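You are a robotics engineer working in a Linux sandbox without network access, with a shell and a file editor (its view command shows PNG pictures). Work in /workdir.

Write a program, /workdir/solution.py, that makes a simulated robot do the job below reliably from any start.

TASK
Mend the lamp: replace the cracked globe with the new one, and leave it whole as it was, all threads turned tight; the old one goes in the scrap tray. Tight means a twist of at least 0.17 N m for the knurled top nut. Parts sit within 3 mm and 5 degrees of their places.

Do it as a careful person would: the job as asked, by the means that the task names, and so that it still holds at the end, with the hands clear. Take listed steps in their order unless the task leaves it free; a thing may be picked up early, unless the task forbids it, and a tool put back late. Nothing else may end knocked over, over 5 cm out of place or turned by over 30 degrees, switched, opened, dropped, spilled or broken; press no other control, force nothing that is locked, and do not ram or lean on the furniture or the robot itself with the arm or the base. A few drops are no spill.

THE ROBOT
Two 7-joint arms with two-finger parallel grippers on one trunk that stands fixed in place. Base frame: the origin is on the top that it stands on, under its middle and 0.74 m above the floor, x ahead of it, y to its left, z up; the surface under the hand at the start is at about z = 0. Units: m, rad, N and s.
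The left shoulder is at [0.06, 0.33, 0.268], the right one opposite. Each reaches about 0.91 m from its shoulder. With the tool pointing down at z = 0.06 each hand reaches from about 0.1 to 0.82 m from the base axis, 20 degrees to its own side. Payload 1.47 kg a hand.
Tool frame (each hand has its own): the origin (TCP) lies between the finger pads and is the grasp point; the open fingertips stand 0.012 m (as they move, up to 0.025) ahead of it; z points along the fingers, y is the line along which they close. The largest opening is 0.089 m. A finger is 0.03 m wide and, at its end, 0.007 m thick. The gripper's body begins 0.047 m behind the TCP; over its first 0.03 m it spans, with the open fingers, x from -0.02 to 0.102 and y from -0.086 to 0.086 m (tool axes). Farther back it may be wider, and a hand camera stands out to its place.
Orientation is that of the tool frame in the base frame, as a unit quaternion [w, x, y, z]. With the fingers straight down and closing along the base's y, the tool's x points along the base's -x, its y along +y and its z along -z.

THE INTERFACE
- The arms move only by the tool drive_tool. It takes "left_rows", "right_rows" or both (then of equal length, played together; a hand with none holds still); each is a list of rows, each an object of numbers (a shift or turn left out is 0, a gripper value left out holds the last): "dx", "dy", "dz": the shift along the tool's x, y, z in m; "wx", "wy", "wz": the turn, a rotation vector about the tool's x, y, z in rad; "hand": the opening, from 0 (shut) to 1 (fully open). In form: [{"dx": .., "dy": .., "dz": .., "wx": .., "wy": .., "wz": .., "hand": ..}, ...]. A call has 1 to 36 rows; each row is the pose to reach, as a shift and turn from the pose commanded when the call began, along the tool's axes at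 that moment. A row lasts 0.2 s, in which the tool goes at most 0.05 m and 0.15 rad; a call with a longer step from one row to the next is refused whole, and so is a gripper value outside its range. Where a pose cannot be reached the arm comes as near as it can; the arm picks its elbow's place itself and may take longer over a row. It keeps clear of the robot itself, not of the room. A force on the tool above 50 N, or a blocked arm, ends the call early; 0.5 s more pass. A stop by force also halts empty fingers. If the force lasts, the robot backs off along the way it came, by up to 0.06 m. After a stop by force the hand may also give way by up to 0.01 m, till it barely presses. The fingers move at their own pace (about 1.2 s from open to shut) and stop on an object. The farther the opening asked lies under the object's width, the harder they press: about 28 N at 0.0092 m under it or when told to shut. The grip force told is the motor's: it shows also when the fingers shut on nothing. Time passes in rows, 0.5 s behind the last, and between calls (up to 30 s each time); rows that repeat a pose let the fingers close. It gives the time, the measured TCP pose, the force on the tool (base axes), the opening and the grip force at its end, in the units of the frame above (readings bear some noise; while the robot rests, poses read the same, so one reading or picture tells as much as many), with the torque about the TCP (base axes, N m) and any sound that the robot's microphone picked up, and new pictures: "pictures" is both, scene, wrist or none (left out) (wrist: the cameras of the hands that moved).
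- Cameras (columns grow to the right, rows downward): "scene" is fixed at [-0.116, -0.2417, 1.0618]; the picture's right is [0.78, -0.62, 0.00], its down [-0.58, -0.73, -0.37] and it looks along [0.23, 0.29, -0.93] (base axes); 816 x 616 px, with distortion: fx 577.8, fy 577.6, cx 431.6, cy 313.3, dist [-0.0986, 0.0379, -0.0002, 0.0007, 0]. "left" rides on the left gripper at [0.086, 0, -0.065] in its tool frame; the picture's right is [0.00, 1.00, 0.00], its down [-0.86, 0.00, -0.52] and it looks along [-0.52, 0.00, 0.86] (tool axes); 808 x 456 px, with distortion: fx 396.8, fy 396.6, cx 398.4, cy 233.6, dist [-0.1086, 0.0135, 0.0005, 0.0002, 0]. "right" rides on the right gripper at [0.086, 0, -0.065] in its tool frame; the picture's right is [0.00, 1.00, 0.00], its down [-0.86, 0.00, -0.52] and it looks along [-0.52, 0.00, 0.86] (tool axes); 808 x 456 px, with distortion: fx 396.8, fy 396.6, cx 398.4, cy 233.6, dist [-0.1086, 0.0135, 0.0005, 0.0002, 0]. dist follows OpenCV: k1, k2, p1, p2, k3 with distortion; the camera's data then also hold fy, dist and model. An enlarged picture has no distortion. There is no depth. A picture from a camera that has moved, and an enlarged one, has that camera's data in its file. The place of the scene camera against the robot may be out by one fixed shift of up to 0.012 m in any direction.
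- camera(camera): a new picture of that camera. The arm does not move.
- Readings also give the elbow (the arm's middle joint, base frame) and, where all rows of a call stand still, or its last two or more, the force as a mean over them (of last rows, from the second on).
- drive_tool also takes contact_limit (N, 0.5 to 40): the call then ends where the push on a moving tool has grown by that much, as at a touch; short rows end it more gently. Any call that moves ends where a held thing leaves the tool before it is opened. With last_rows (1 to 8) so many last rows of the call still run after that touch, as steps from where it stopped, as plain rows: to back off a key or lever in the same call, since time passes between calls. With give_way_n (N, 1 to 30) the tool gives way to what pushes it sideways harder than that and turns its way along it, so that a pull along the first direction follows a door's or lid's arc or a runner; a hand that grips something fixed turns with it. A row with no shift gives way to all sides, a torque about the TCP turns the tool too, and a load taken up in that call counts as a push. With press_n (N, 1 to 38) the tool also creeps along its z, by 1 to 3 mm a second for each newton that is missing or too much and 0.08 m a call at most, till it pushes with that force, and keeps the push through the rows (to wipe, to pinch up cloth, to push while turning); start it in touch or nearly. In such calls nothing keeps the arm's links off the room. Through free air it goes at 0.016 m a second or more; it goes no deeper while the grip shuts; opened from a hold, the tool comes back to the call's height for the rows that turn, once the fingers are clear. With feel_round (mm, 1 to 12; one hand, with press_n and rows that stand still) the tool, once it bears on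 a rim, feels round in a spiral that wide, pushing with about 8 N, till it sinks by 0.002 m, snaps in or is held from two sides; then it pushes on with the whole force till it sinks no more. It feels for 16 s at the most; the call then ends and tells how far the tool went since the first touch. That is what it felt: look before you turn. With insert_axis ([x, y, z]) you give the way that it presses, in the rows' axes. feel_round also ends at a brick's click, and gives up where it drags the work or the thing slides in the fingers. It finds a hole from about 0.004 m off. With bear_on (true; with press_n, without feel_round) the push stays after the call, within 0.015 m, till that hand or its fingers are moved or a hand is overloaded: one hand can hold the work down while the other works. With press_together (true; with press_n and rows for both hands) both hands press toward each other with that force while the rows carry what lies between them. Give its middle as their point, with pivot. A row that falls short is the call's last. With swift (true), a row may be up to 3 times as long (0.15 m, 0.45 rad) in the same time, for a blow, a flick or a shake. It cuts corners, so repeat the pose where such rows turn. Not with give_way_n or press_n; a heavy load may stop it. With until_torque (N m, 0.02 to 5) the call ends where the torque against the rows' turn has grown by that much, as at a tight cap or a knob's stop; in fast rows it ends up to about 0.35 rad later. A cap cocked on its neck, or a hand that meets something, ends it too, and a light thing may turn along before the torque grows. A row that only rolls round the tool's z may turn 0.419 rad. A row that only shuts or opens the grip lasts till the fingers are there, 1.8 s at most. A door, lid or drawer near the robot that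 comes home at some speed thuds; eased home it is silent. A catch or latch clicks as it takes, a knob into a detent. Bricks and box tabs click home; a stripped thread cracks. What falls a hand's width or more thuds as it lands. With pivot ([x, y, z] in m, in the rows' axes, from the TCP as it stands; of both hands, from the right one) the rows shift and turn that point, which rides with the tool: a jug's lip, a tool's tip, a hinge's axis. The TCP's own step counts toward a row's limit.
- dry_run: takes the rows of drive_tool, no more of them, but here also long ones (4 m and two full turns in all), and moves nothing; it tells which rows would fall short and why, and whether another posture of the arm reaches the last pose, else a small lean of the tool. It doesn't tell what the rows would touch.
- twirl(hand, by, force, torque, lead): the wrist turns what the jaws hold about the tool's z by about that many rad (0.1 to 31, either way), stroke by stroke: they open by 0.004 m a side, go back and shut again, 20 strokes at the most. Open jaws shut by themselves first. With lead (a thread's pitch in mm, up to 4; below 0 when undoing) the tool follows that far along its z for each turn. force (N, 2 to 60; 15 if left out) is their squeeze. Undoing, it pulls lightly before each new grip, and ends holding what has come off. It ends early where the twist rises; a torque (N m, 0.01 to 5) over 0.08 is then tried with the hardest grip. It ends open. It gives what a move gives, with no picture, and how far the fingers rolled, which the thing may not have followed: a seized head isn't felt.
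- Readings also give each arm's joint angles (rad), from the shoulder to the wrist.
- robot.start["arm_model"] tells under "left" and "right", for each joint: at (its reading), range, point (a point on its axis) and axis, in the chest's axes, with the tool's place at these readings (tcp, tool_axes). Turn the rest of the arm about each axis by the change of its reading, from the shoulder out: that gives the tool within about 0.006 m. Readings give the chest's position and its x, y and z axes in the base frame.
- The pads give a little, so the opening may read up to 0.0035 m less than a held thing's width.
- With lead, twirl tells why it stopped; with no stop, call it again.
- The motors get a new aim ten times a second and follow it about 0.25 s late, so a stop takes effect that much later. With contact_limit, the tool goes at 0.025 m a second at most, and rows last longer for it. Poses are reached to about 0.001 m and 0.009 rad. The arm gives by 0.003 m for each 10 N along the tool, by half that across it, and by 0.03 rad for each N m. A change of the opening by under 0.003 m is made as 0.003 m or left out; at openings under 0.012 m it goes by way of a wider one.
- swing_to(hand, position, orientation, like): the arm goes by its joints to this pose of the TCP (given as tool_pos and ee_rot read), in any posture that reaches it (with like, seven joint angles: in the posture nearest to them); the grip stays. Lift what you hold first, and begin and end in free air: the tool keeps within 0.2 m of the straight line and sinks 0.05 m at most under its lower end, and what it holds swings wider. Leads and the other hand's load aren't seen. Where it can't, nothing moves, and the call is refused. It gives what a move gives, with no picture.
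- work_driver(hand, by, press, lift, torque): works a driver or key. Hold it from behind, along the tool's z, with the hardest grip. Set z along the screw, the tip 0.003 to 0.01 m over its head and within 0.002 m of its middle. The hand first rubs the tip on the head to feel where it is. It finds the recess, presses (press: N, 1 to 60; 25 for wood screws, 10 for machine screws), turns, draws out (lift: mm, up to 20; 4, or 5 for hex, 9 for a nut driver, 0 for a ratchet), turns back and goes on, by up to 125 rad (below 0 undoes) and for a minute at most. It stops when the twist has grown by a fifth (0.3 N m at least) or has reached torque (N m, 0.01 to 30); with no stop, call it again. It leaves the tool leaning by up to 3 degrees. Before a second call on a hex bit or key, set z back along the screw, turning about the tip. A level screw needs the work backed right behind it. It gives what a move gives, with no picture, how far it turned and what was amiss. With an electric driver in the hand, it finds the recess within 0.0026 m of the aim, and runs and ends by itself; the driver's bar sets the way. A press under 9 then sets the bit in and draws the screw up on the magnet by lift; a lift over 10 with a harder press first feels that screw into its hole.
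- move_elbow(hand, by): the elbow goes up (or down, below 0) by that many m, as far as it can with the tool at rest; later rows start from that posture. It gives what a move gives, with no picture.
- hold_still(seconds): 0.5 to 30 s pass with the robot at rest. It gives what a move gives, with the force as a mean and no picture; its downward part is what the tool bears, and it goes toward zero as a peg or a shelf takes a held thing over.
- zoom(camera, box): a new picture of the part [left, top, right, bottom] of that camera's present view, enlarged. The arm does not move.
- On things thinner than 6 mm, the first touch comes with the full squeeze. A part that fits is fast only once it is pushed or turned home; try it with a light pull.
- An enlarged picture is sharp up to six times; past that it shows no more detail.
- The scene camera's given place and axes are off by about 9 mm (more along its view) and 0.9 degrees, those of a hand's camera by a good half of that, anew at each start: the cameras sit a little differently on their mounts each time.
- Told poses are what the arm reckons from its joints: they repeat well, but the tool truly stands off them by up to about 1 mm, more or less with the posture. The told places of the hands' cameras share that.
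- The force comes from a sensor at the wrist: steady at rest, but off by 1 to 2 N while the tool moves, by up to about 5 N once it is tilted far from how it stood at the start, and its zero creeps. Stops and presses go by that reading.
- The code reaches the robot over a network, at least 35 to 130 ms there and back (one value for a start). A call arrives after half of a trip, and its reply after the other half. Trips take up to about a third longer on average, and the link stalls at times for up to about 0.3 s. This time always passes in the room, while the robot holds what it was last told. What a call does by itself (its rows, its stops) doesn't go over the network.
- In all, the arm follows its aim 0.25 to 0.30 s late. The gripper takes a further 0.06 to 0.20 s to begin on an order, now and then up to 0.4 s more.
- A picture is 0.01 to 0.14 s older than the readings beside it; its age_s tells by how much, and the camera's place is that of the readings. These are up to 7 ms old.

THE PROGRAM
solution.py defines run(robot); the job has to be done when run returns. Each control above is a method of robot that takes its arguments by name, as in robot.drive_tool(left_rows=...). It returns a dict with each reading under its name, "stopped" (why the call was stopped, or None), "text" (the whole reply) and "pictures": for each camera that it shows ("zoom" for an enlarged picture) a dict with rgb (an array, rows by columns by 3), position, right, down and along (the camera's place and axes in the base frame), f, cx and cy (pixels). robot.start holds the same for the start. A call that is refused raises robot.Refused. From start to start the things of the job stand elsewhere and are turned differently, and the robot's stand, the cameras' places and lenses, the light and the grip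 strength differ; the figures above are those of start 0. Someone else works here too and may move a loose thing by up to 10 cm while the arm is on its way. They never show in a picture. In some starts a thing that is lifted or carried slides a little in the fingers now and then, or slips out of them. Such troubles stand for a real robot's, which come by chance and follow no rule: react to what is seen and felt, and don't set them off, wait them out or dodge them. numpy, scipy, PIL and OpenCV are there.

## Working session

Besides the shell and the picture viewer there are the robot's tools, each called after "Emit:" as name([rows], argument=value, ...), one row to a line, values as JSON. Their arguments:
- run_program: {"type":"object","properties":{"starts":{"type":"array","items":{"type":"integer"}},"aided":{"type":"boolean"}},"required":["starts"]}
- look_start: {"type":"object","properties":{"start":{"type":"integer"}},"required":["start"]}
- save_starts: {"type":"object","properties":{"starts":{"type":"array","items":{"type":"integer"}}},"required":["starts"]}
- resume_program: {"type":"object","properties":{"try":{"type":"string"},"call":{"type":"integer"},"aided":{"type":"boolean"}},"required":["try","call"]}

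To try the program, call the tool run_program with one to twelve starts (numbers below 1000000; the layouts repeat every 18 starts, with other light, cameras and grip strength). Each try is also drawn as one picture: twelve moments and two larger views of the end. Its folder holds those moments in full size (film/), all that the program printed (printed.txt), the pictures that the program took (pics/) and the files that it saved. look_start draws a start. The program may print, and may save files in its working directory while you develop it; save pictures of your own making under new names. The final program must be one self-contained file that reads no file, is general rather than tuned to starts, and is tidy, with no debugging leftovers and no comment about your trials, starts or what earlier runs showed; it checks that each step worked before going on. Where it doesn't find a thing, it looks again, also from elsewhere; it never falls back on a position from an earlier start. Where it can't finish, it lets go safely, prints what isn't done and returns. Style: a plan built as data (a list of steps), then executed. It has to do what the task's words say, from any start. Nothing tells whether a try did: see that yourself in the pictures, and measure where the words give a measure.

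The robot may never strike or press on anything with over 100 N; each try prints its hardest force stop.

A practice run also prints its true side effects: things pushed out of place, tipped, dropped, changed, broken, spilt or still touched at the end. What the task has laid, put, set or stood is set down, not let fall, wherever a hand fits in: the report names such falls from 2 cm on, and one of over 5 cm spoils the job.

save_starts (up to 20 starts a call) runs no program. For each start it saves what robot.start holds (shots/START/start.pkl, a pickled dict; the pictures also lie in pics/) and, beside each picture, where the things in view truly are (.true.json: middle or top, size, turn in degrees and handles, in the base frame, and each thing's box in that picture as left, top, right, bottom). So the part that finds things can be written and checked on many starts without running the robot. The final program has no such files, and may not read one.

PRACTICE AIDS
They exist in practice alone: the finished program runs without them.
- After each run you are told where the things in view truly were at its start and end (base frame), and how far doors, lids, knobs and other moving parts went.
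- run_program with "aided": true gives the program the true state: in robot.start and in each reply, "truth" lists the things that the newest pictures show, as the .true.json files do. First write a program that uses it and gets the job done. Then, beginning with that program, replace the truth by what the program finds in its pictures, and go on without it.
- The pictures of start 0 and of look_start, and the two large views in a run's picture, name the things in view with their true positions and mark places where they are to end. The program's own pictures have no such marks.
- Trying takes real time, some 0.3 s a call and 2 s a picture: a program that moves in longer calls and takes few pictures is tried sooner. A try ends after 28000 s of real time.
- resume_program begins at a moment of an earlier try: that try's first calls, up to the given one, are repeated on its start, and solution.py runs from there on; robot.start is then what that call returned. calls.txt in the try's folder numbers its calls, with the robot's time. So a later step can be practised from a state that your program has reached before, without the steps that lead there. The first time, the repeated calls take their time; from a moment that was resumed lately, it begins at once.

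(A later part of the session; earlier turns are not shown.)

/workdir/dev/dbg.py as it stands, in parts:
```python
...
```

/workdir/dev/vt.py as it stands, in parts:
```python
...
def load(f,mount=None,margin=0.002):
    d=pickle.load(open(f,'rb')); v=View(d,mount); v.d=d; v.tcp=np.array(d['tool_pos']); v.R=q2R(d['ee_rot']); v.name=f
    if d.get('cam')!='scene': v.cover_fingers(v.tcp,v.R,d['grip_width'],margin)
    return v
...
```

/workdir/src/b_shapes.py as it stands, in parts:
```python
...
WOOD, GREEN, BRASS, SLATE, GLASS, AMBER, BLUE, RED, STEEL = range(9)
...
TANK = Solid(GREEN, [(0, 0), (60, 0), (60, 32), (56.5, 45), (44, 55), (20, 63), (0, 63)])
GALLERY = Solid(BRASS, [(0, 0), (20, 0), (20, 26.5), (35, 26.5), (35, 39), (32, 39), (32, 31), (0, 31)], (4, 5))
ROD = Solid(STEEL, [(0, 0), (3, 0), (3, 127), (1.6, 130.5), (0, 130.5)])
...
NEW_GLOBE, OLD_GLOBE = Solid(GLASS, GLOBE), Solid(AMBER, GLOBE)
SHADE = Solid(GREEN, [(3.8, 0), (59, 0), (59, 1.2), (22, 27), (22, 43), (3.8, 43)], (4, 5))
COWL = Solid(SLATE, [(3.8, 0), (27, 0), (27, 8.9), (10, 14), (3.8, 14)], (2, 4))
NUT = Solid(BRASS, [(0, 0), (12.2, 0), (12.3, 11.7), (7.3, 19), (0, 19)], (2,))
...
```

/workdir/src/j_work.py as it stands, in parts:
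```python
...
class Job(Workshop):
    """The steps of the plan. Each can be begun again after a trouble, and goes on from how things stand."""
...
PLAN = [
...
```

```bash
            raise Moved(f'the {name} is handed over')
        self.travel(station)
        if goal == 'tray':
            self.put_in_tray(arm)
        else:
            self.put_on_lamp(station)

    def tighten(self):
        station = min((self.lamp_station(arm, 'top nut', 1) for arm in self.arms), key=self.reluctance)
        arm = station.arm
        self.travel(station)
        self.sight(arm, 'lamp')
        self.come_round(arm, 'top nut', self.nut_on_lamp())
        self.screw_down(station)

    def clear_hands(self):
        for arm in self.arms:
            self.rise(arm)

    # ---- choosing

    def reluctance(self, station):
        return station.cost + 10 * (station.arm.side not in self.mounts) + 4 * (station.arm is not self.last_arm)

    def hand_with(self, name):
        part = PARTS[name]
        return np.vstack([finger_balls(part.opening), body_balls(part_at(name, part.grip * UP, -UP))])

    def lamp_station(self, arm, name, way=-1, coming_from=None):
        part = PARTS[name]
        least = max(ROD_TIP + part.grip + 0.012, 0.28)
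        return self.station(arm, self.things['lamp'].foot, part.seat + part.grip,
                            [TRAVEL_HEIGHT, (TRAVEL_HEIGHT + least) / 2, least], 'lamp',
                            way * np.array(STROKES) if name == 'top nut' else [0.0], self.hand_with(name), coming_from)

    def bench_station(self, arm, name, foot, target, coming_from=None):
        return self.station(arm, foot, foot[2] + PARTS[name].grip, [TRAVEL_HEIGHT, 0.26, 0.18], target, [0.0],
                            self.hand_with(name), coming_from)

    def goal_station(self, arm, name, goal, coming_from=None):
        if goal == 'lamp':
            return self.lamp_station(arm, name, 1, coming_from)
        return self.bench_station(arm, name, self.things['tray'].foot + TRAY_FLOOR * UP, 'tray', coming_from)

    def station_to_take(self, name, goal):
        """Chooses the arm that takes a part, with an eye to where the part is to go."""
        stations = [self.lamp_station(arm, name) if name in self.stack
                    else self.bench_station(arm, name, self.things[name].foot, name) for arm in self.arms]
        onward = np.zeros(2) if goal == 'bench' else np.array(
            [self.goal_station(s.arm, name, goal, s.postures[0]).cost for s in stations])
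        onward = np.minimum(onward, onward[::-1] + 150)
        return stations[np.argmin([self.reluctance(station) for station in stations] + onward)]

    def free_spot(self, arm, next_arm):
        """A station over bare bench for the held part, near the lamp and in good reach of both arms named."""
        ground, lamp, name = GRID[:, :, 0], self.things['lamp'], arm.load
        clearance = [np.linalg.norm(ground - thing.foot * [1, 1, 0], axis=2) - thing.radius for thing in self.things.values()]
        spare = np.min([self.room.bare] + clearance, 0) - PARTS[name].solid.radius
        distance = np.linalg.norm(ground - lamp.foot, axis=2)
        costs = strain(spare, 0.07) + 20 * abs(distance - 0.19) + strain(self.room.trust, 0.12) + BLOCKED * (spare < 0.015)
        for worker in {arm, next_arm}:
            costs += 100 * np.maximum(abs(np.linalg.norm(ground - worker.chain.base, axis=2) - 0.45) - 0.1, 0)
        best = np.inf, None, None
        for _ in range(8):
            cell = np.unravel_index(costs.argmin(), costs.shape)
            if costs[cell] + 3 < best[0]:
                station = self.bench_station(arm, name, ground[cell], 'bench')
                cost = costs[cell] + station.cost
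                if next_arm is not arm:
                    cost += self.bench_station(next_arm, name, ground[cell], 'bench').cost
                best = min(best, (cost, ground[cell], station), key=lambda choice: choice[0])
            costs[np.linalg.norm(ground - ground[cell], axis=2) < 0.06] += BLOCKED
        if best[0] >= BLOCKED:
            raise Trouble(f'there is no room for the {name}')
        return best[1:]

    def set_scene_camera(self):
        """Corrects the scene camera by the lamp, and places the tray and the new globe better with it."""
        view, lamp = self.look('scene'), self.things['lamp']
        seen = self.matches('lamp', [view], lamp.foot, 0.06)
        if seen:
            shift = view.pixels(seen[0].middle) - view.pixels(lamp.middle)
            self.mounts['scene'] = np.r_[0, 0, 0, shift[1] / view.f, -shift[0] / view.f, 0]
        self.views.append(('scene', view))
        for camera, view in self.views:
            view.remount(self.mounts.get(camera))
        for name in ('tray', 'new globe'):
            seen = self.matches(name, [view for _, view in self.views], self.things[name].foot, 0.09)
            self.things[name] = seen[0] if seen else self.things[name]
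        self.map_room()

    # ---- taking

    def take(self, station, name):
        arm, part, on_lamp = station.arm, PARTS[name], name in self.stack
        self.travel(station)
        top, home = arm.aim[0][2], 'lamp' if on_lamp else name
        self.sight(arm, home)
        arm.opening = part.opening
        arm.drive(self.things[home].foot + (on_lamp * part.seat + part.solid.height + 0.04) * UP)
        view = self.sight(arm, home)
        body = self.things[home]
        if on_lamp:
            body = self.nut_on_lamp() if name == 'top nut' else self.part_on_lamp(view, name, 0.001)
        self.come_round(arm, name, body)
        if on_lamp and name == 'top nut':
            body = self.unscrew(station)
        else:
            self.shut_on(arm, name)
        arm.hold(name, part_at(name, arm.pose[0] - part.grip * UP))
        if on_lamp:
            self.restack(self.stack[:-1])
            if arm.rise_to(min(top, arm.aim[0][2] + part.entry - part.seat + 0.005), step=0.005, contact_limit=7):
                raise Trouble(f'the {name} does not come off')
        else:
            del self.things[name]
        arm.rise_to(top, step=0.03)

    def part_on_lamp(self, view, name, slack):
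        lamp = self.things['lamp']
        expected = part_at(name, lamp.foot + PARTS[name].seat * UP)
        below = lamp_with(self.stack[:self.stack.index(name)], lamp.foot)
        body, _, found = fit([view], expected, [slack, slack, 0, 0, 0, 0], [below])
        return body if found > 0.4 else expected

    def nut_on_lamp(self):
        height = min(PARTS['top nut'].seat + THREAD_PITCH * self.undone / (2 * np.pi), THREAD_START)
        return part_at('top nut', self.things['lamp'].foot + height * UP)

    def come_round(self, arm, name, body):
        """Lowers the open fingers round a part."""
        arm.opening, grasp = PARTS[name].opening, body.foot + PARTS[name].grip * UP
        if arm.aim[0][2] > grasp[2] + 0.04 or np.linalg.norm((arm.aim[0] - grasp)[:2]) > 0.002:
            arm.drive(grasp + 0.03 * UP)
        if arm.drive(grasp, step=0.005, contact_limit=5):
            raise Trouble(f'the fingers met something on their way round the {name}')

    def shut_on(self, arm, name):
        arm.set_jaws(0.0)
        if abs(arm.width - PARTS[name].width) > 0.004:
            raise Trouble(f'the fingers did not shut on the {name}')

    # ---- the nut

    def regrip(self, arm, back):
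        """Lets go of the nut, rolls back, and grips it anew."""
        arm.set_jaws(0.035)
        arm.roll(back)
        axes = arm.aim[1]
        upright = turned(np.cross(axes[:, 2], -UP)) @ axes
        arm.drive(self.nut_on_lamp().foot + PARTS['top nut'].grip * UP, upright)
        zero = arm.reading('ft_torque')[2]
        self.shut_on(arm, 'top nut')
        return zero

    def comes_free(self, arm):
        """Pulls lightly at the gripped nut."""
        height = arm.aim[0][2]
        if not arm.rise_to(height + 0.009, step=0.001, contact_limit=7):
            return True
        arm.rise_to(height)
        return False

    def unscrew(self, station):
        """Turns the nut till it is off. The hand presses down as it turns, so that the lamp does not turn along."""
        arm, stroke = station.arm, abs(station.roll)
        self.shut_on(arm, 'top nut')
        while self.undone < 60:
            slowly = 0.6 if self.undone < 0.6 else 0.0
            if slowly:
                arm.roll(-slowly, step=0.05, pauses=3, press_n=8)
            arm.roll(slowly - stroke, step=0.3, pauses=1, press_n=5)
            self.undone += stroke
            if self.undone > 34 and self.comes_free(arm):
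                self.nut_fast, self.undone = False, 2 * np.pi * (THREAD_START - PARTS['top nut'].seat) / THREAD_PITCH
                return
            self.regrip(arm, stroke)
        raise Trouble('the top nut does not come off')

    def start_thread(self, station):
        """Turns the nut, which lies on the rod, till its thread holds."""
        arm = station.arm
        arm.roll(station.roll, step=0.3, pauses=2, press_n=4, until_torque=0.08)
        if self.comes_free(arm):
            raise Trouble('the thread did not take the top nut')
        self.undone -= station.roll

    def screw_down(self, station):
        """Runs the nut down in strokes, then draws it tight in small pressed steps, reading the twist."""
        arm, stroke, rolled = station.arm, station.roll, 0.0
        for _ in range(30):
            zero, start = self.regrip(arm, -rolled) if rolled else self.first_grip(arm), arm.aim[1]
            stopped = arm.roll(stroke, step=0.3 if self.undone > stroke + 7 else 0.14, pauses=2, press_n=6, until_torque=0.06)
            turn = start.T @ arm.aim[1]
            rolled = (np.arctan2(turn[1, 0], turn[0, 0]) + 1) % (2 * np.pi) - 1
            self.undone = max(self.undone - rolled, 0.0)
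            if stopped or arm.reading('ft_torque')[2] - zero > 0.07:
                break
        zero, twists = self.regrip(arm, -rolled), [0.0]
        while len(twists) < 14 and twists[-1] < TIGHT and (len(twists) < 5 or twists[-1] > twists[-4] + 0.01):
            arm.roll(0.08, step=0.04, pauses=2, press_n=8)
            twists.append(arm.reading('ft_torque')[2] - zero)
        arm.set_jaws(PARTS['top nut'].opening)
        if max(twists) < TIGHT_ENOUGH:
            raise Trouble('the top nut is not tight')
        self.undone = 0.0

    def first_grip(self, arm):
        zero = arm.reading('ft_torque')[2]
        self.shut_on(arm, 'top nut')
        return zero

    # ---- putting

    def see_load(self, arm, view):
        """Measures how the part sits in the fingers."""
        body, _, found = fit([view], arm.holding, [0.003, 0.0005, 0.003, 0.005, 0.04, 0], (), FIRST_FIT[1:], axes=arm.pose[1])
        if found > 0.35:
            arm.hold(arm.load, body)

    def bring_load(self, arm, foot, **options):
        """Moves the hand so that the held part stands upright with its foot there."""
        axes = arm.aim[1]
        lean = np.cross(axes @ arm.held.axis, UP)
        axes = turned(lean) @ axes if np.linalg.norm(lean) > 0.02 else axes
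        return arm.drive(foot + arm.held.height / 2 * UP - axes @ arm.held.middle, axes, **options)

    def lower_load(self, arm, foot, entry):
        """Lowers the held part till it touches; returns how far it then stands above the foot given."""
        if not self.bring_load(arm, np.r_[foot[:2], entry + 0.005], step=0.005, contact_limit=5):
            if not self.bring_load(arm, foot - 0.005 * UP, step=0.002, contact_limit=4):
                return -np.inf
        return arm.holding.middle[2] - arm.held.height / 2 - foot[2]

    def let_go(self, arm):
        name, body, arm.load = arm.load, arm.holding, None
        arm.set_jaws(PARTS[name].opening)
        return body

    def stand_on(self, arm, foot, above):
        """Sets the held part down on a level place, coming from the height above."""
        name, top = arm.load, arm.aim[0][2]
        self.bring_load(arm, foot + above * UP)
        if abs(self.lower_load(arm, foot, foot[2])) > 0.006:
            raise Trouble(f'the {name} does not come to stand where it should')
        self.things[name] = part_at(name, np.r_[self.let_go(arm).foot[:2], foot[2]])
        arm.rise_to(top)

    def set_aside(self, arm, next_arm=None):
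        spot, station = self.free_spot(arm, next_arm or arm)
        self.travel(station)
        self.see_load(arm, self.look(arm.side, arm.holding))
        self.stand_on(arm, spot, 0.025)

    def put_in_tray(self, arm):
        view = self.look(arm.side, self.things['tray'])
        self.see_load(arm, view)
        self.sight(arm, 'tray', view)
        self.stand_on(arm, self.things['tray'].foot + TRAY_FLOOR * UP, 0.05)

    def put_on_lamp(self, station):
        arm, name = station.arm, station.arm.load
        part, top = PARTS[name], arm.aim[0][2]
        seat = THREAD_START if name == 'top nut' else part.seat
        hover = min(ROD_TIP + 0.02, top - part.grip)
        self.bring_load(arm, self.things['lamp'].foot + hover * UP - part.solid.radius * arm.aim[1][:, 0])
        view = self.look(arm.side, self.things['lamp'])
        self.see_load(arm, view)
        self.sight(arm, 'lamp', view)
        centre = self.things['lamp'].foot
        self.bring_load(arm, centre + hover * UP)
        for probe in PROBES:
            foot = centre + np.r_[probe, seat]
            if self.lower_load(arm, foot, part.entry) < (0.002 if name == 'top nut' else 0.004):
                break
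            arm.rise_to(arm.aim[0][2] + 0.005)
        else:
            raise Trouble(f'the {name} does not go onto the lamp')
        if name == 'top nut':
            self.start_thread(station)
        self.let_go(arm)
        self.restack(self.stack + [name])
        arm.rise_to(top)

    # ---- after a trouble

    def recover(self, trouble):
        for arm in self.arms:
            if isinstance(trouble, Slipped) and arm.load and arm.width < 0.6 * PARTS[arm.load].width:
                self.things[arm.load], arm.load = part_at(arm.load, arm.holding.foot * [1, 1, 0]), None
            if not arm.load and arm.opening == 0:
                arm.set_jaws(min(arm.width + 0.02, FULL_OPENING))
            self.rise(arm)


PLAN = [
    ('find the lamp, the scrap tray and the new globe', Job.survey),
    ('unscrew the top nut and set it aside', Job.carry, 'top nut', 'bench'),
    ('set the cowl aside', Job.carry, 'cowl', 'bench'),
    ('set the shade aside', Job.carry, 'shade', 'bench'),
    ('put the cracked globe in the scrap tray', Job.carry, 'cracked globe', 'tray'),
    ('fit the new globe', Job.carry, 'new globe', 'lamp'),
    ('put the shade back', Job.carry, 'shade', 'lamp'),
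    ('put the cowl back', Job.carry, 'cowl', 'lamp'),
    ('start the top nut on its thread', Job.carry, 'top nut', 'lamp'),
    ('turn the top nut tight', Job.tighten),
    ('take the hands clear', Job.clear_hands),
]


def run(robot):
    job = Job(robot)
    for number, (title, step, *arguments) in enumerate(PLAN):
        for _ in range(8):
            try:
                step(job, *arguments)
                break
            except Trouble as trouble:
                print(f'{title}: {trouble}')
                job.recover(trouble)
        else:
            print('Not done:', '; '.join(entry[0] for entry in PLAN[number:]))
            return
    print('The lamp is mended.')
E
cat > dev/dbg.py <<'E'


# ================================================================ DEV ONLY
import pickle, time, traceback
np.set_printoptions(precision=4, suppress=True, linewidth=200)
_S = {'n': 0, 'truth': {}, 'pic': 0, 't': 0}
def _v(x, k=1e3, p=1): return '[' + ' '.join(f'%.{p}f' % (k * a) for a in np.ravel(x)) + ']'
_short = {'new globe': 'new', 'lamp shade': 'shade', 'vent cowl': 'cowl', 'knurled top nut': 'nut', 'cracked globe': 'old', 'scrap tray': 'tray', 'lamp leaflet': 'leaf', 'lamp tank': 'tank'}
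class _Proxy:
    def __init__(s, r): s.r = r; s.start = r.start; s.Refused = r.Refused; s.truth(r.start)
    def truth(s, rep):
        out = ''
        for t in rep.get('truth') or []:
            if 'centre' not in t: continue
            n = _short.get(t['name'], t['name']); new = (t['centre'], t['yaw'], t['tilt']); old = _S['truth'].get(n)
            if old is None or np.abs(np.subtract(new[0], old[0])).max() > 0.0015 or abs(new[2] - old[2]) > 1 or (n in ('tank', 'tray', 'leaf') and abs(new[1] - old[1]) > 1):
                out += f' <{n} {_v(new[0], p=0)} y{new[1]:.0f} t{new[2]}>'; _S['truth'][n] = new
        return out
    def __getattr__(s, name):
        def f(**kw):
            try: rep = getattr(s.r, name)(**kw)
            except s.r.Refused as e: print('   REFUSED', name, e); raise
            _S['n'] += 1; _S['t'] = rep.get('time', _S['t']); _S['last'] = s.truth(rep)
            if name in ('camera', 'zoom'): print(f"  #{_S['n']} {name} {kw}{_S['last']}")
            return rep
        return f
_call = Arm.call
def _dcall(self, control, **kw):
    aim = self.aim if control == 'drive_tool' else (np.array(kw['position']), Rotation.from_quat(np.roll(kw['orientation'], -1)).as_matrix())
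    try: return _call(self, control, **kw)
    finally:
        p, R = self.pose; rows = kw.get(self.side + '_rows')
        opt = {k[:7]: v for k, v in kw.items() if k in ('contact_limit', 'press_n', 'until_torque')}
        extra = [l for l in self.readings['text'].split('\n') if any(w in l for w in ('sound', 'thud', 'click', 'crack', 'short', 'slid'))]
        print(f"  #{_S['n']} t{_S['t']:.0f} {self.side[0]} {'swing' if rows is None else 'rows%d wz%.2f' % (len(rows), rows[-1]['wz'])} {opt or ''} p{_v(p)} e{_v(p - aim[0])} r{_v(Rotation.from_matrix(R @ aim[1].T).as_rotvec(), p=0)} w{self.width * 1e3:.1f} F{_v(self.reading('ft_force'), 1)} T{self.reading('ft_torque')[2]:.2f} q{_v(self.posture, 1, 2)}"
              + (f" like{_v(kw['like'], 1, 2)}" if rows is None and np.abs(self.posture - kw['like']).max() > 0.05 else '') + (f" STOP {self.readings['stopped'][:150]}" if self.readings['stopped'] else '') + _S.get('last', ''), *extra)
Arm.call = _dcall
_fit = fit
_names = {id(TANK): 'lamp', id(NEW_GLOBE): 'new', id(OLD_GLOBE): 'old', id(SHADE): 'shade', id(COWL): 'cowl', id(NUT): 'nut', id(ROD): 'rod'}
def fit(views, body, slack, others=(), reaches=(8, 5, 2.5, 2, 1.5), mount=None, axes=np.eye(3)):
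    out = _fit(views, body, slack, others, reaches, mount, axes)
    print(f"    fit {_names[id(body.solids[0][0])]} v{[getattr(v, 'number', 0) for v in views]} foot{_v(out[0].foot)} d{_v((out[0].middle - body.middle) @ axes)} tilt{_v(out[0].axis[:2], p=0)} found {out[2]:.2f}" + (f' mount{_v(out[1])}' if mount is not None else ''))
    return out
_search = search
def search(views, bodies, reach):
    out = _search(views, bodies, reach)
    print(f"    search {type(bodies[0]).__name__ if isinstance(bodies[0], Tray) else _names[id(bodies[0].solids[0][0])]} v{[getattr(v, 'number', 0) for v in views]} {reach}:", *[f'{s:.2f}{_v(b.foot[:2], p=0)}' for s, b in out[:3]])
    return out
_look = Workshop.look
def _dlook(self, camera, focus=None, picture=None):
    picture = picture or self.robot.camera(camera=camera)['pictures'][camera]
    view = _look(self, camera, focus, picture); view.number = _S['pic']; _S['pic'] += 1
    pickle.dump(dict(picture=picture, camera=camera, mount=self.mounts.get(camera), clear=np.packbits(view.clear), roomy=np.packbits(view.roomy), stack=list(self.stack), call=_S['n'],
                     things={k: (b.foot, getattr(b, 'yaw', b.axis)) for k, b in self.things.items()}, truth=dict(_S['truth']),
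                     arms={a.side: (a.pose, a.width, a.posture, a.load, a.load and (a.held.foot, a.held.axis)) for a in self.arms}), open(f'view_{view.number:03d}.pkl', 'wb'))
    return view
Workshop.look = _dlook
def _trace(cls, name):
    f = getattr(cls, name)
    def g(self, *a, **k):
        print(f' {name}', *[x if isinstance(x, str) else f'{x.arm.side} cost {x.cost:.1f} roll {x.roll}' if isinstance(x, Station) else x.side if isinstance(x, Arm) else '' for x in a])
        return f(self, *a, **k)
    setattr(cls, name, g)
for _n in ('travel', 'hunt', 'calibrate', 'take', 'set_aside', 'put_in_tray', 'put_on_lamp', 'screw_down', 'unscrew', 'recover'): _trace(Job, _n)
_run = run
def run(robot):
    t = time.time()
    try: _run(_Proxy(robot))
    except Exception: print(traceback.format_exc())
    print('real', round(time.time() - t), 'cpu', round(time.process_time()), 'sim', _S['t'], 'pics', _S['pic'])
E
cat > build.sh <<'E'
#!/bin/sh
cd /workdir
cat src/*.py > final.py
if [ "$1" = final ]; then cp final.py solution.py; else cat final.py dev/dbg.py > solution.py; fi
python3 -m py_compile solution.py && wc -l solution.py
E
chmod +x build.sh; ./build.sh
```

```text
1450 solution.py
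```

```bash
cd /workdir && python3 - <<'E'
s=open('dev/dbg.py').read()
s=s[:s.index('_run = run')]+'''
import sys, types, os, copy
_mod = types.ModuleType(Job.__module__) if Job.__module__ not in sys.modules else sys.modules[Job.__module__]
sys.modules[Job.__module__] = _mod; _mod.__dict__.update({k: v for k, v in globals().items() if isinstance(v, type)})
_solids = [TANK, GALLERY, ROD, NEW_GLOBE, OLD_GLOBE, SHADE, COWL, NUT]
class _P(pickle.Pickler):
    def persistent_id(s, o):
        if isinstance(o, _Proxy): return 'robot'
        if isinstance(o, Solid): return _solids.index(o)
def _dump(job, k):
    j = copy.copy(job); j.views = []
    for c, v in job.views:
        v = copy.copy(v); v.rgb = v.tones = None; v.colours = {WOOD: (v.colours[WOOD] > .5)}; j.views.append((c, v))
    job.readings.pop('pictures', None)
    _P(open(f'state_{k}_call{_S["n"]}.pkl', 'wb')).dump((j, _S, k))
def _wrap(k, step):
    def g(job, *a):
        if _S.get('step') != k:
            _S['step'] = k; print(f'==== step {k} {PLAN[k - _S.get("skip", 0)][0]} at call {_S["n"]}')
            if k: _dump(job, k)
        return step(job, *a)
    return g
PLAN[:] = [(e[0], _wrap(k, e[1])) + e[2:] for k, e in enumerate(PLAN)]
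_run = run
def run(robot):
    t = time.time(); proxy = _Proxy(robot)
    try:
        if 'arm_model' not in robot.start or robot.start['time'] > 0:
            u = pickle.Unpickler(open(open('/workdir/dev/resume.txt').read().strip(), 'rb'))
            class U(pickle.Unpickler):
                def persistent_load(s, i): return proxy if i == 'robot' else _solids[i]
                def find_class(s, m, n): return globals()[n] if n in globals() and isinstance(globals()[n], type) and not m.startswith(('numpy', 'scipy')) else super().find_class(m, n)
            job, S, k = U(open(open('/workdir/dev/resume.txt').read().strip(), 'rb')).load()
            _S.update(S); _S['skip'] = k; _S['step'] = None; del PLAN[:k]
            Job.__new__ = lambda c, *a: job if a else object.__new__(c); Job.__init__ = lambda s, r: None
        _run(proxy)
    except Exception: print(traceback.format_exc())
    print('real', round(time.time() - t), 'cpu', round(time.process_time()), 'sim', _S['t'], 'pics', _S['pic'])
'''
s=s.replace("            u = pickle.Unpickler(open(open('/workdir/dev/resume.txt').read().strip(), 'rb'))\n","")
open('dev/dbg.py','w').write(s)
E
./build.sh
```

```text
1481 solution.py
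```

Emit:
run_program(starts=[2], aided=true)

```text
start 2: the program ran to its end; ended at 19 s after 8 calls; force stops 0; side effects: none; picture: runs/013_start2/film.png
truly, at the start (base frame, m): new globe middle [0.407, 0.001, 0.04], turned 32.0 degrees; lamp shade middle [0.438, -0.198, 0.179], turned 135.0 degrees; vent cowl middle [0.438, -0.198, 0.207], turned 135.0 degrees; knurled top nut middle [0.438, -0.198, 0.224], turned 135.0 degrees; cracked globe middle [0.438, -0.198, 0.134], turned 135.0 degrees; scrap tray top [0.587, -0.428, 0.004], turned 137.0 degrees; lamp leaflet middle [0.31, -0.516, 0.133], turned 133.0 degrees; lamp tank middle [0.438, -0.198, 0.112], turned 135.0 degrees; scrap tray middle [0.587, -0.428, 0.02], turned 137.0 degrees
truly, at the end (base frame, m): new globe middle [0.407, 0.001, 0.04], turned 32.0 degrees; lamp shade middle [0.438, -0.198, 0.179], turned 135.0 degrees; vent cowl middle [0.438, -0.198, 0.207], turned 135.0 degrees; knurled top nut middle [0.438, -0.198, 0.224], turned 135.0 degrees; cracked globe middle [0.438, -0.198, 0.134], turned 135.0 degrees; scrap tray top [0.587, -0.428, 0.004], turned 137.0 degrees; lamp tank middle [0.438, -0.198, 0.112], turned 135.0 degrees; lamp leaflet middle [0.31, -0.516, 0.133], turned 133.0 degrees; scrap tray middle [0.587, -0.428, 0.02], turned 137.0 degrees
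==== step 0 find the lamp, the scrap tray and the new globe at call 0
 hunt lamp 
    search lamp v[0, 1, 2] 0.75: 0.67[447 -207] 0.28[231 -393] 0.13[147 -405]
 hunt tray 
    search Tray v[0, 1, 2] 0.75: 0.66[585 -429] 0.48[621 -429] 0.44[597 -441]
 hunt new globe 
    search new v[0, 1, 2] 0.75: 0.79[411 -3] 0.24[561 -423] 0.16[153 -555]
 travel right cost 1.5 roll -4.0
  #1 t6 r swing  p[446.4 -206.9 339.6] e[-0.6 0.1 -0.4] r[-2 3 2] w88.8 F[0.0 0.3 -0.6] T-0.01 q[-0.45 -0.32 0.64 1.97 0.19 1.43 2.15]
  #2 camera {'camera': 'right'}
    search lamp v[3] 0.15: 0.64[445 -202] 0.12[493 -344]
 calibrate right lamp 
  #3 t11 r rows17 wz-2.10  p[445.8 -202.1 282.9] e[0.3 0.4 -0.1] r[-4 2 2] w88.8 F[0.1 0.1 -0.1] T0.00 q[-0.12 -0.26 0.40 2.13 0.10 1.25 0.14]
  #4 camera {'camera': 'right'}
  #5 t16 r rows22 wz-2.80  p[445.7 -202.0 282.9] e[0.2 0.5 -0.1] r[2 -0 2] w88.8 F[0.1 0.5 0.1] T0.00 q[0.22 -0.24 0.09 2.14 0.02 1.25 -2.59]
  #6 camera {'camera': 'right'}
  #7 t17 r rows2 wz0.00  p[445.2 -202.5 339.5] e[-0.3 0.0 -0.5] r[4 -1 -2] w88.8 F[0.1 0.3 -0.4] T0.01 q[0.23 -0.25 0.08 1.98 0.02 1.41 -2.59]
    fit lamp v[3, 4, 5] foot[438.1 -198.5 -0.0] d[-7.4 4.0 -0.0] tilt[-0 0] found 0.94 mount[9.9 1.7 -11.6 -3.6 -2.1 -2.4]
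find the lamp, the scrap tray and the new globe: the camera is now set
 recover 
  #8 camera {'camera': 'scene'}
    search lamp v[6] 0.06: 0.69[428 -194] 0.12[371 -143]
    search Tray v[0, 1, 2, 3, 4, 5, 6] 0.09: 0.66[595 -434] 0.64[592 -436] 0.52[595 -434]
    search new v[0, 1, 2, 3, 4, 5, 6] 0.09: 0.87[406 2]
==== step 1 unscrew the top nut and set it aside at call 8
Traceback (most recent call last):
  File "solution.py", line 1479, in run
    _run(proxy)
    ~~~~^^^^^^^
  File "solution.py", line 1372, in run
    step(job, *arguments)
    ~~~~^^^^^^^^^^^^^^^^^
  File "solution.py", line 1464, in g
    if k: _dump(job, k)
          ~~~~~^^^^^^^^
  File "solution.py", line 1459, in _dump
    _P(open(f'state_{k}_call{_S["n"]}.pkl', 'wb')).dump((j, _S, k))
    ~~~~~~~~~~~~~~~~~~~~~~~~~~~~~~~~~~~~~~~~~~~~~~~~~~~^^^^^^^^^^^^
_pickle.PicklingError: Can't pickle <class '<run_path>.Job'>: import of module '<run_path>' failed

real 37 cpu 9 sim 17.4 pics 7
```

```bash
cd /workdir && python3 - <<'E'
s=open('dev/dbg.py').read()
a=s.index("_mod = types"); b=s.index("_solids = ")
s=s[:a]+'''_mod = sys.modules['lampdev'] = types.ModuleType('lampdev')
for _c in (Job, Arm, Chain, Body, Tray, View, Room): _c.__module__ = 'lampdev'; setattr(_mod, _c.__name__, _c)
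'''+s[b:]
s=s.replace("                def find_class(s, m, n): return globals()[n] if n in globals() and isinstance(globals()[n], type) and not m.startswith(('numpy', 'scipy')) else super().find_class(m, n)\n","")
open('dev/dbg.py','w').write(s)
E
./build.sh
```

```text
1480 solution.py
```

Emit:
run_program(starts=[2], aided=true)

```text
start 2: the program ran to its end; ended at 295 s after 163 calls; force stops 0; side effects: lamp old globe is still touched; picture: runs/014_start2/film.png
truly, at the start (base frame, m): new globe middle [0.407, 0.001, 0.04], turned 32.0 degrees; lamp shade middle [0.438, -0.198, 0.179], turned 135.0 degrees; vent cowl middle [0.438, -0.198, 0.207], turned 135.0 degrees; knurled top nut middle [0.438, -0.198, 0.224], turned 135.0 degrees; cracked globe middle [0.438, -0.198, 0.134], turned 135.0 degrees; scrap tray top [0.587, -0.428, 0.004], turned 137.0 degrees; lamp leaflet middle [0.31, -0.516, 0.133], turned 133.0 degrees; lamp tank middle [0.438, -0.198, 0.112], turned 135.0 degrees; scrap tray middle [0.587, -0.428, 0.02], turned 137.0 degrees
truly, at the end (base frame, m): new globe middle [0.407, 0.001, 0.04], turned 32.0 degrees; lamp shade middle [0.155, 0.121, 0.022], turned 133.0 degrees; vent cowl middle [0.291, 0.045, 0.007], turned 158.0 degrees; knurled top nut middle [0.306, -0.06, 0.01], turned -105.0 degrees; cracked globe middle [0.588, -0.426, 0.292], turned 83.0 degrees; scrap tray top [0.587, -0.428, 0.004], turned 137.0 degrees; scrap tray middle [0.587, -0.428, 0.02], turned 137.0 degrees; lamp leaflet middle [0.31, -0.516, 0.133], turned 133.0 degrees; lamp tank middle [0.435, -0.2, 0.112], turned 141.0 degrees
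 put_in_tray right
  #153 camera {'camera': 'right'}
    fit old v[24] foot[586.2 -429.0 248.6] d[-0.1 0.0 -0.2] tilt[-12 -8] found 0.65
    search Tray v[24] 0.15: 0.68[585 -429] 0.62[585 -429] 0.49[585 -438]
  #154 t279 r rows5 wz0.00  p[586.9 -427.5 146.0] e[0.7 -0.3 0.8] r[-2 -1 -2] w58.0 F[0.1 0.4 -1.4] T0.00 q[-0.09 0.30 -0.10 1.90 0.04 0.94 -1.19] <old [588 -427 98] y83 t1>
  #155 t282 r rows9 wz0.00 {'contact': 5} p[585.9 -427.1 100.3] e[-0.3 0.1 0.1] r[2 1 -2] w58.0 F[-0.4 0.3 -1.2] T0.01 q[-0.10 0.37 -0.09 1.95 0.04 0.83 -1.19] <old [587 -427 52] y83 t0>
  #156 t283 r rows5 wz0.00 {'contact': 4} p[587.1 -427.6 92.2] e[0.9 -0.4 2.0] r[2 1 -2] w58.0 F[-0.2 0.3 2.0] T0.01 q[-0.10 0.39 -0.09 1.95 0.05 0.81 -1.19] <old [588 -428 44] y83 t0>
put the cracked globe in the scrap tray: the cracked globe does not come to stand where it should
 recover 
  #157 t285 r rows7 wz-0.00  p[586.4 -427.1 339.2] e[0.2 0.1 -0.8] r[-0 4 -2] w58.0 F[-0.5 0.8 -1.8] T0.01 q[-0.10 0.21 -0.09 1.47 0.02 1.47 -1.17] <old [587 -427 291] y83 t0>
 travel right cost 0.6 roll 0.0
  #158 t286 r swing  p[585.0 -429.5 339.9] e[0.0 -0.5 -0.1] r[-0 -0 3] w58.0 F[-0.3 0.7 -1.6] T0.00 q[-0.11 0.20 -0.09 1.47 0.02 1.47 -1.18] <old [586 -429 292] y83 t0>
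 put_in_tray right
  #159 camera {'camera': 'right'}
    fit old v[25] foot[584.3 -430.7 249.1] d[0.3 -0.1 -0.4] tilt[-12 -7] found 0.67
    search Tray v[25] 0.15: 0.68[586 -428] 0.62[586 -428] 0.49[584 -440]
  #160 t289 r rows5 wz0.00  p[588.6 -426.5 145.3] e[0.9 -0.5 0.5] r[-2 -1 3] w58.0 F[-0.4 0.7 -1.4] T0.00 q[-0.11 0.31 -0.08 1.90 0.03 0.94 -1.18] <old [589 -427 97] y83 t1>
  #161 t291 r rows9 wz0.00 {'contact': 5} p[587.7 -425.7 99.8] e[0.0 0.3 -0.0] r[2 1 3] w58.0 F[-0.5 0.5 -1.3] T0.00 q[-0.11 0.38 -0.07 1.94 0.04 0.83 -1.18] <old [588 -426 52] y83 t0>
  #162 t293 r rows5 wz-0.00 {'contact': 4} p[588.4 -426.1 91.9] e[0.7 -0.1 2.1] r[2 1 3] w58.0 F[-0.5 0.1 2.1] T0.01 q[-0.11 0.39 -0.07 1.94 0.04 0.81 -1.18] <old [589 -426 44] y83 t0>
put the cracked globe in the scrap tray: the cracked globe does not come to stand where it should
 recover 
  #163 t295 r rows7 wz-0.00  p[587.2 -425.7 339.6] e[-0.5 0.3 -0.4] r[-0 4 1] w58.0 F[-0.3 0.6 -1.9] T0.01 q[-0.12 0.21 -0.07 1.46 0.02 1.47 -1.17] <old [588 -426 292] y83 t0>
Not done: put the cracked globe in the scrap tray; fit the new globe; put the shade back; put the cowl back; start the top nut on its thread; turn the top nut tight; take the hands clear
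real 662 cpu 20 sim 294.8 pics 26
```

```bash
cd /workdir && sed -n '20,215p' runs/014_start2/printed.txt | sed 's/ q\[[^]]*\]//' | cut -c1-200 | awk 'NR<22 || NR>62' | head -120
```

```text
 recover 
  #8 camera {'camera': 'scene'}
    search lamp v[6] 0.06: 0.69[431 -191] 0.11[371 -143]
    search Tray v[0, 1, 2, 3, 4, 5, 6] 0.09: 0.66[592 -434] 0.64[589 -436] 0.52[595 -434]
    search new v[0, 1, 2, 3, 4, 5, 6] 0.09: 0.87[403 2]
==== step 1 unscrew the top nut and set it aside at call 8
 take right cost 4.0 roll -4.0 top nut
 travel right cost 4.0 roll -4.0
  #9 t25 l swing  p[291.1 172.0 550.1] e[0.1 -0.0 0.1] r[-2 2 -5] w88.8 F[0.1 -0.3 0.2] T0.00
  #10 t30 r swing  p[438.6 -199.1 340.2] e[0.5 -0.6 0.2] r[-1 3 1] w88.8 F[-0.3 0.2 -0.4] T0.00
  #11 camera {'camera': 'right'}
    fit lamp v[7] foot[438.0 -198.3 -0.0] d[-0.0 0.2 -0.0] tilt[0 0] found 0.95
  #12 t31 r rows2 wz-0.00  p[437.9 -198.5 272.7] e[-0.1 -0.2 -0.3] r[-0 -0 1] w45.2 F[-0.2 0.4 -0.4] T0.00
  #13 camera {'camera': 'right'}
    fit lamp v[8] foot[437.8 -198.1 -0.0] d[-0.2 0.2 -0.0] tilt[0 0] found 0.93
  #14 t33 r rows7 wz0.00 {'contact': 5} p[437.9 -198.4 240.7] e[0.1 -0.3 -0.1] r[2 -1 1] w45.2 F[-0.3 0.3 0.0] T0.00
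 unscrew right cost 4.0 roll -4.0
  #15 t35 r rows1 wz0.00  p[438.2 -198.1 240.6] e[0.4 -0.0 -0.2] r[-1 -2 1] w24.4 F[1.7 1.6 0.0] T-0.01
  #16 t38 r rows15 wz-0.60 {'press_n': 8} p[438.3 -198.0 240.6] e[0.5 0.1 -0.2] r[1 -4 -3] w24.4 F[-0.7 -0.1 8.1] T-0.03
  #17 t42 r rows13 wz-3.40 {'press_n': 5} p[438.1 -198.0 241.0] e[-0.2 0.0 0.4] r[3 4 2] w24.4 F[-1.5 0.4 4.0] T-0.02
  #18 t43 r rows1 wz0.00  p[438.0 -198.0 240.9] e[-0.1 0.0 -0.1] r[-0 0 -2] w34.5 F[-0.3 0.4 -0.3] T0.01
  #60 t130 r rows1 wz0.00  p[435.1 -197.5 243.6] e[-0.1 0.3 0.2] r[0 2 -0] w35.2 F[0.1 0.4 -0.5] T0.00
  #61 t132 r rows11 wz4.00  p[435.1 -197.0 243.8] e[-0.1 0.8 0.4] r[3 1 -4] w35.2 F[0.0 0.3 -0.4] T0.00
  #62 t133 r rows1 wz-0.00  p[437.0 -197.4 246.8] e[-0.8 0.7 0.3] r[1 2 -2] w35.2 F[0.0 0.5 -0.4] T-0.01
  #63 t135 r rows1 wz0.00  p[437.2 -198.0 246.9] e[-0.6 0.1 0.4] r[-2 5 0] w23.1 F[-2.8 -0.9 0.7] T0.00 <shade [435 -197 179] y88 t1> <cowl [436 -197 208] y-180 t1> <nut [436 -196 230] y13 t1> <old [4
  #64 t138 r rows15 wz-4.00 {'press_n': 5} p[437.3 -198.0 247.9] e[-0.5 0.1 1.4] r[-4 6 -8] w23.1 F[-4.3 -0.4 6.9] T-0.02 <shade [439 -200 180] y92 t1> <cowl [440 -200 208] y-176 t1> <nut [440 -199 23
  #65 t141 r rows10 wz0.00 {'contact': 7} p[437.5 -198.1 253.1] e[0.2 -0.1 -3.8] r[0 0 2] w23.1 F[0.0 0.5 -1.1] T0.00 <shade [435 -201 179] y93 t0> <cowl [435 -200 207] y-176 t0> <nut [440 -199 236] y
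  #66 t142 r rows4 wz0.00 {'contact': 7} p[437.3 -197.6 268.5] e[0.0 0.4 -3.9] r[0 0 2] w23.1 F[0.3 0.3 -1.0] T0.00 <nut [440 -198 252] y-119 t0>
  #67 t144 r rows3 wz0.00  p[436.6 -198.0 336.1] e[-0.7 0.0 -3.9] r[0 0 2] w23.1 F[0.0 0.3 -1.0] T0.00 <nut [439 -198 319] y-119 t0>
 set_aside right
 travel right cost 2.1 roll 0.0
  #68 t146 r swing  p[305.7 -61.2 339.9] e[0.7 -1.2 -0.1] r[-2 -2 -4] w23.1 F[0.0 0.7 -0.9] T0.00 <nut [309 -61 323] y-105 t0>
  #69 camera {'camera': 'right'}
    fit nut v[9] foot[307.8 -60.9 314.6] d[-1.9 -0.0 -1.5] tilt[-7 -3] found 0.46
  #70 t149 r rows8 wz-0.00  p[303.1 -60.2 50.6] e[0.1 0.1 0.3] r[-2 -2 -4] w23.1 F[-0.1 0.2 -1.2] T-0.01 <nut [306 -60 34] y-105 t0>
  #71 t150 r rows4 wz0.00 {'contact': 5} p[303.4 -60.1 30.4] e[0.4 0.2 0.1] r[-2 -2 -4] w23.1 F[0.2 0.7 -0.7] T0.00 <nut [306 -60 14] y-105 t0>
  #72 t152 r rows5 wz-0.00 {'contact': 4} p[302.9 -60.4 26.5] e[-0.1 -0.1 6.2] r[-2 -2 -4] w23.1 F[-0.2 0.5 0.3] T-0.01 STOP stopped in row 4 (right hand): the force on the tool changed by as much as 
  #73 t153 r rows1 wz0.00  p[302.9 -60.4 26.5] e[0.0 0.0 0.0] r[0 0 0] w44.5 F[-0.1 0.7 -0.3] T-0.01
  #74 t155 r rows8 wz0.00  p[303.9 -61.3 339.6] e[1.0 -0.9 -0.4] r[2 -2 2] w44.5 F[0.1 0.3 -0.6] T-0.01
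==== step 2 set the cowl aside at call 74
 take right cost 0.6 roll 0.0 cowl
 travel right cost 0.6 roll 0.0
  #75 t158 r swing  p[437.2 -197.1 339.6] e[-0.6 1.0 -0.4] r[-4 -1 -1] w44.5 F[-0.2 0.5 -0.4] T0.00 like[0.42 -0.27 -0.07 1.99 -0.02 1.41 -2.40]
  #76 camera {'camera': 'right'}
    fit lamp v[10] foot[434.9 -201.4 -0.0] d[-2.9 -3.3 -0.0] tilt[-0 0] found 0.86
  #77 t160 r rows3 wz0.00  p[435.2 -199.9 253.6] e[0.3 1.5 -0.4] r[-4 -1 -1] w73.6 F[0.0 0.0 -0.4] T0.00
  #78 camera {'camera': 'right'}
    fit lamp v[11] foot[435.1 -201.2 -0.0] d[0.2 0.1 -0.0] tilt[-0 0] found 0.77
    fit cowl v[11] foot[434.8 -200.8 200.0] d[-0.3 0.5 0.0] tilt[-0 0] found 0.76
  #79 t163 r rows7 wz0.00 {'contact': 5} p[435.1 -200.9 223.8] e[0.3 -0.1 -0.2] r[-4 -1 -1] w73.6 F[0.1 0.5 -0.3] T0.00
  #80 t165 r rows1 wz0.00  p[435.0 -201.1 224.1] e[0.2 -0.3 0.1] r[-4 -1 -1] w53.2 F[0.1 0.6 -0.2] T-0.01
  #81 t167 r rows6 wz0.00 {'contact': 7} p[434.8 -201.5 254.1] e[-0.0 -0.7 0.6] r[-4 -1 -1] w53.2 F[0.0 0.2 -1.0] T0.00 <cowl [435 -201 237] y-175 t0>
  #82 t168 r rows3 wz-0.00  p[434.7 -200.7 340.2] e[-0.1 0.1 0.2] r[-4 1 -1] w53.2 F[0.0 0.2 -0.9] T0.00 <cowl [434 -201 323] y-175 t0>
 set_aside right
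 travel right cost 1.7 roll 0.0
  #83 t171 l swing  p[51.4 50.4 549.7] e[-0.4 0.2 -0.3] r[4 -1 0] w88.8 F[0.1 -0.4 0.2] T-0.01
  #84 t174 r swing  p[289.9 45.3 340.4] e[-0.1 0.3 0.4] r[-5 -2 -1] w53.2 F[-0.1 0.3 -1.1] T0.00 like[0.86 -0.13 0.15 1.86 0.02 1.41 -1.27] <cowl [290 45 323] y157 t0>
  #85 camera {'camera': 'right'}
    fit cowl v[12] foot[289.1 45.3 317.6] d[0.6 -0.6 -1.2] tilt[-3 1] found 0.68
  #86 t176 r rows8 wz0.00  p[290.9 45.2 48.1] e[0.0 0.3 0.3] r[-2 1 -1] w53.2 F[0.1 0.4 -0.7] T-0.01 <cowl [291 46 31] y157 t0>
  #87 t177 r rows4 wz-0.00 {'contact': 5} p[291.0 45.2 27.7] e[0.1 0.3 -0.1] r[-2 1 -1] w53.2 F[0.2 0.5 -0.9] T0.00 <cowl [291 46 11] y157 t0>
  #88 t179 r rows5 wz0.00 {'contact': 4} p[291.1 45.7 24.2] e[0.2 0.8 6.4] r[-2 1 -1] w53.2 F[0.0 0.3 0.2] T0.00 STOP stopped in row 4 (right hand): the force on the tool changed by as much as was ask
  #89 t180 r rows1 wz0.00  p[291.2 44.8 24.2] e[0.1 -0.9 0.0] r[0 0 0] w74.4 F[-0.3 0.4 -0.6] T0.01
  #90 t182 r rows8 wz0.00  p[290.9 43.8 340.3] e[-0.2 -1.9 0.3] r[3 1 -0] w74.4 F[-0.3 0.2 -0.3] T-0.01
==== step 3 set the shade aside at call 90
 take right cost 0.8 roll 0.0 shade
 travel right cost 0.8 roll 0.0
  #91 t184 r swing  p[434.9 -201.8 339.9] e[-0.2 -0.6 -0.1] r[3 1 0] w74.4 F[0.1 0.7 -0.5] T0.00
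  #92 camera {'camera': 'right'}
    fit lamp v[13] foot[435.0 -201.7 -0.0] d[-0.1 -0.5 -0.0] tilt[-0 0] found 0.89
  #93 t186 r rows3 wz0.00  p[434.6 -202.2 240.7] e[-0.4 -0.5 0.7] r[-0 -0 0] w68.4 F[0.2 0.6 -0.3] T0.00
  #94 camera {'camera': 'right'}
    fit lamp v[14] foot[434.6 -201.6 -0.0] d[-0.3 0.1 -0.0] tilt[-0 0] found 0.88
    fit shade v[14] foot[434.6 -201.6 157.0] d[-0.0 -0.0 -0.0] tilt[0 0] found 0.92
  #95 t188 r rows7 wz0.00 {'contact': 5} p[434.8 -201.9 209.8] e[0.2 -0.3 0.1] r[-0 -0 0] w68.4 F[0.2 0.3 -0.3] T0.00
  #96 t190 r rows1 wz0.00  p[434.8 -201.9 210.0] e[0.2 -0.3 0.3] r[-0 -0 0] w43.9 F[-0.2 0.3 -0.2] T0.00
  #97 t192 r rows7 wz0.00 {'contact': 7} p[434.5 -201.4 243.0] e[-0.1 0.2 0.3] r[2 -1 0] w43.9 F[0.0 0.4 -1.4] T0.00 <shade [434 -201 212] y93 t0>
  #98 t193 r rows4 wz0.00  p[434.1 -201.9 339.9] e[-0.5 -0.3 -0.1] r[-0 -0 0] w43.9 F[-0.1 0.7 -1.4] T0.00 <shade [434 -201 308] y93 t0>
 set_aside right
 travel right cost 1.3 roll 0.0
  #99 t195 l swing  p[-4.1 57.8 549.4] e[-0.4 0.4 -0.6] r[3 -4 4] w88.8 F[-0.2 -0.2 0.4] T-0.01
  #100 t196 r swing  p[154.4 120.7 340.5] e[-0.6 0.7 0.5] r[-4 -1 3] w43.9 F[-0.1 0.3 -1.3] T0.00 like[0.98 -0.07 0.36 1.79 0.02 1.42 -1.33] <shade [154 121 309] y133 t0>
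  #101 camera {'camera': 'right'}
    fit shade v[15] foot[154.0 120.0 287.3] d[0.2 -0.6 0.5] tilt[-1 5] found 0.99
  #102 t198 r rows7 wz0.00  p[155.4 120.9 79.3] e[-0.0 0.4 1.1] r[2 1 1] w43.9 F[0.1 1.0 -1.4] T0.00 <shade [155 122 48] y133 t0>
  #103 t200 r rows4 wz0.00 {'contact': 5} p[155.6 120.6 58.0] e[0.2 0.1 -0.2] r[0 2 1] w43.9 F[0.0 0.6 -1.3] T0.00 <shade [155 121 26] y133 t0>
  #104 t201 r rows5 wz-0.00 {'contact': 4} p[155.6 120.6 53.0] e[0.2 0.1 4.8] r[0 2 1] w43.9 F[0.4 0.1 0.3] T0.01 STOP stopped in row 5 (right hand): the force on the tool changed by as much as was as
  #105 t203 r rows1 wz0.00  p[155.5 120.6 53.0] e[-0.1 0.0 0.0] r[0 0 0] w68.4 F[0.2 0.3 -0.6] T0.00
  #106 t205 r rows8 wz0.00  p[155.1 119.9 339.7] e[-0.5 -0.7 -0.3] r[2 -0 -0] w68.4 F[-0.2 0.5 -0.9] T0.00
==== step 4 put the cracked globe in the scrap tray at call 106
 take right cost 1.2 roll 0.0 cracked globe
 travel right cost 1.2 roll 0.0
  #107 t207 l swing  p[-3.7 57.7 549.5] e[-0.0 0.3 -0.5] r[4 -2 5] w88.8 F[0.0 -0.3 0.4] T-0.01 like[1.80 -0.36 0.00 1.42 0.00 2.09 -2.30]
  #108 t208 r swing  p[435.0 -202.6 340.1] e[0.4 -1.0 0.1] r[2 3 -2] w68.4 F[-0.3 0.7 -0.6] T0.00
  #109 camera {'camera': 'right'}
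    fit lamp v[16] foot[434.8 -201.3 -0.0] d[0.2 0.3 0.0] tilt[0 0] found 0.84
  #110 t210 r rows4 wz0.00  p[435.0 -201.1 214.1] e[0.2 0.2 0.1] r[-1 3 -0] w88.8 F[-0.1 0.3 -0.3] T0.00
  #111 camera {'camera': 'right'}
    fit lamp v[17] foot[434.7 -201.5 -0.0] d[-0.2 -0.2 0.0] tilt[-0 0] found 0.69
    fit old v[17] foot[434.0 -201.5 94.0] d[-0.7 -0.1 0.0] tilt[-0 0] found 0.76
  #112 t212 r rows7 wz-0.00 {'contact': 5} p[433.8 -201.3 182.0] e[-0.2 0.2 0.0] r[-2 1 -0] w88.8 F[-0.2 0.4 -0.4] T0.00
  #113 t214 r rows1 wz0.00  p[433.9 -201.2 182.2] e[-0.1 0.3 0.2] r[-2 1 -0] w58.0 F[0.1 0.5 -0.1] T0.00
  #114 t216 r rows3 wz-0.00 {'contact': 7} p[433.9 -201.3 196.7] e[-0.1 0.2 0.7] r[-2 1 -0] w58.0 F[0.0 0.5 -1.1] T0.00 <old [434 -201 149] y139 t0>
  #115 t217 r rows5 wz-0.00  p[433.3 -201.7 339.6] e[-0.7 -0.2 -0.4] r[-1 3 -0] w58.0 F[-0.3 0.5 -1.2] T0.00 <old [433 -201 292] y139 t0>
 travel right cost 2.0 roll 0.0
  #116 t220 r swing  p[592.2 -432.0 340.5] e[-0.3 1.5 0.5] r[-0 -0 1] w58.0 F[0.0 0.4 -1.1] T-0.01 <old [593 -432 293] y83 t1>
 put_in_tray right
  #117 camera {'camera': 'right'}
    fit old v[18] foot[591.7 -432.9 249.9] d[-1.6 -0.1 2.6] tilt[-8 -9] found 0.59
    search Tray v[18] 0.15: 0.68[585 -429] 0.62[582 -429] 0.50[585 -435]
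  #118 t223 r rows5 wz-0.00  p[585.7 -427.7 145.0] e[-0.2 0.0 0.4] r[-0 -0 1] w58.0 F[-0.2 0.3 -1.5] T0.00 <old [586 -428 97] y83 t1>
  #119 t225 r rows9 wz-0.00 {'contact': 5} p[585.8 -427.4 99.7] e[-0.1 0.3 0.1] r[-0 -0 1] w58.0 F[-0.4 0.4 -1.0] T0.00 <old [586 -427 52] y83 t1>
  #120 t227 r rows5 wz0.00 {'contact': 4} p[587.1 -428.0 92.0] e[1.2 -0.3 2.4] r[2 1 1] w58.0 F[-0.8 0.3 2.4] T0.01 <old [588 -428 44] y83 t0>
put the cracked globe in the scrap tray: the cracked globe does not come to stand where it should
 recover 
  #121 t229 r rows7 wz0.00  p[585.7 -428.1 339.5] e[-0.2 -0.4 -0.5] r[-0 4 1] w58.0 F[-0.5 0.8 -1.8] T0.00 <old [586 -428 291] y83 t0>
 travel right cost 0.6 roll 0.0
  #122 t230 r swing  p[585.2 -429.2 340.0] e[0.2 -0.2 0.0] r[-0 -0 1] w58.0 F[0.1 0.5 -1.3] T0.00
 put_in_tray right
  #123 camera {'camera': 'right'}
```

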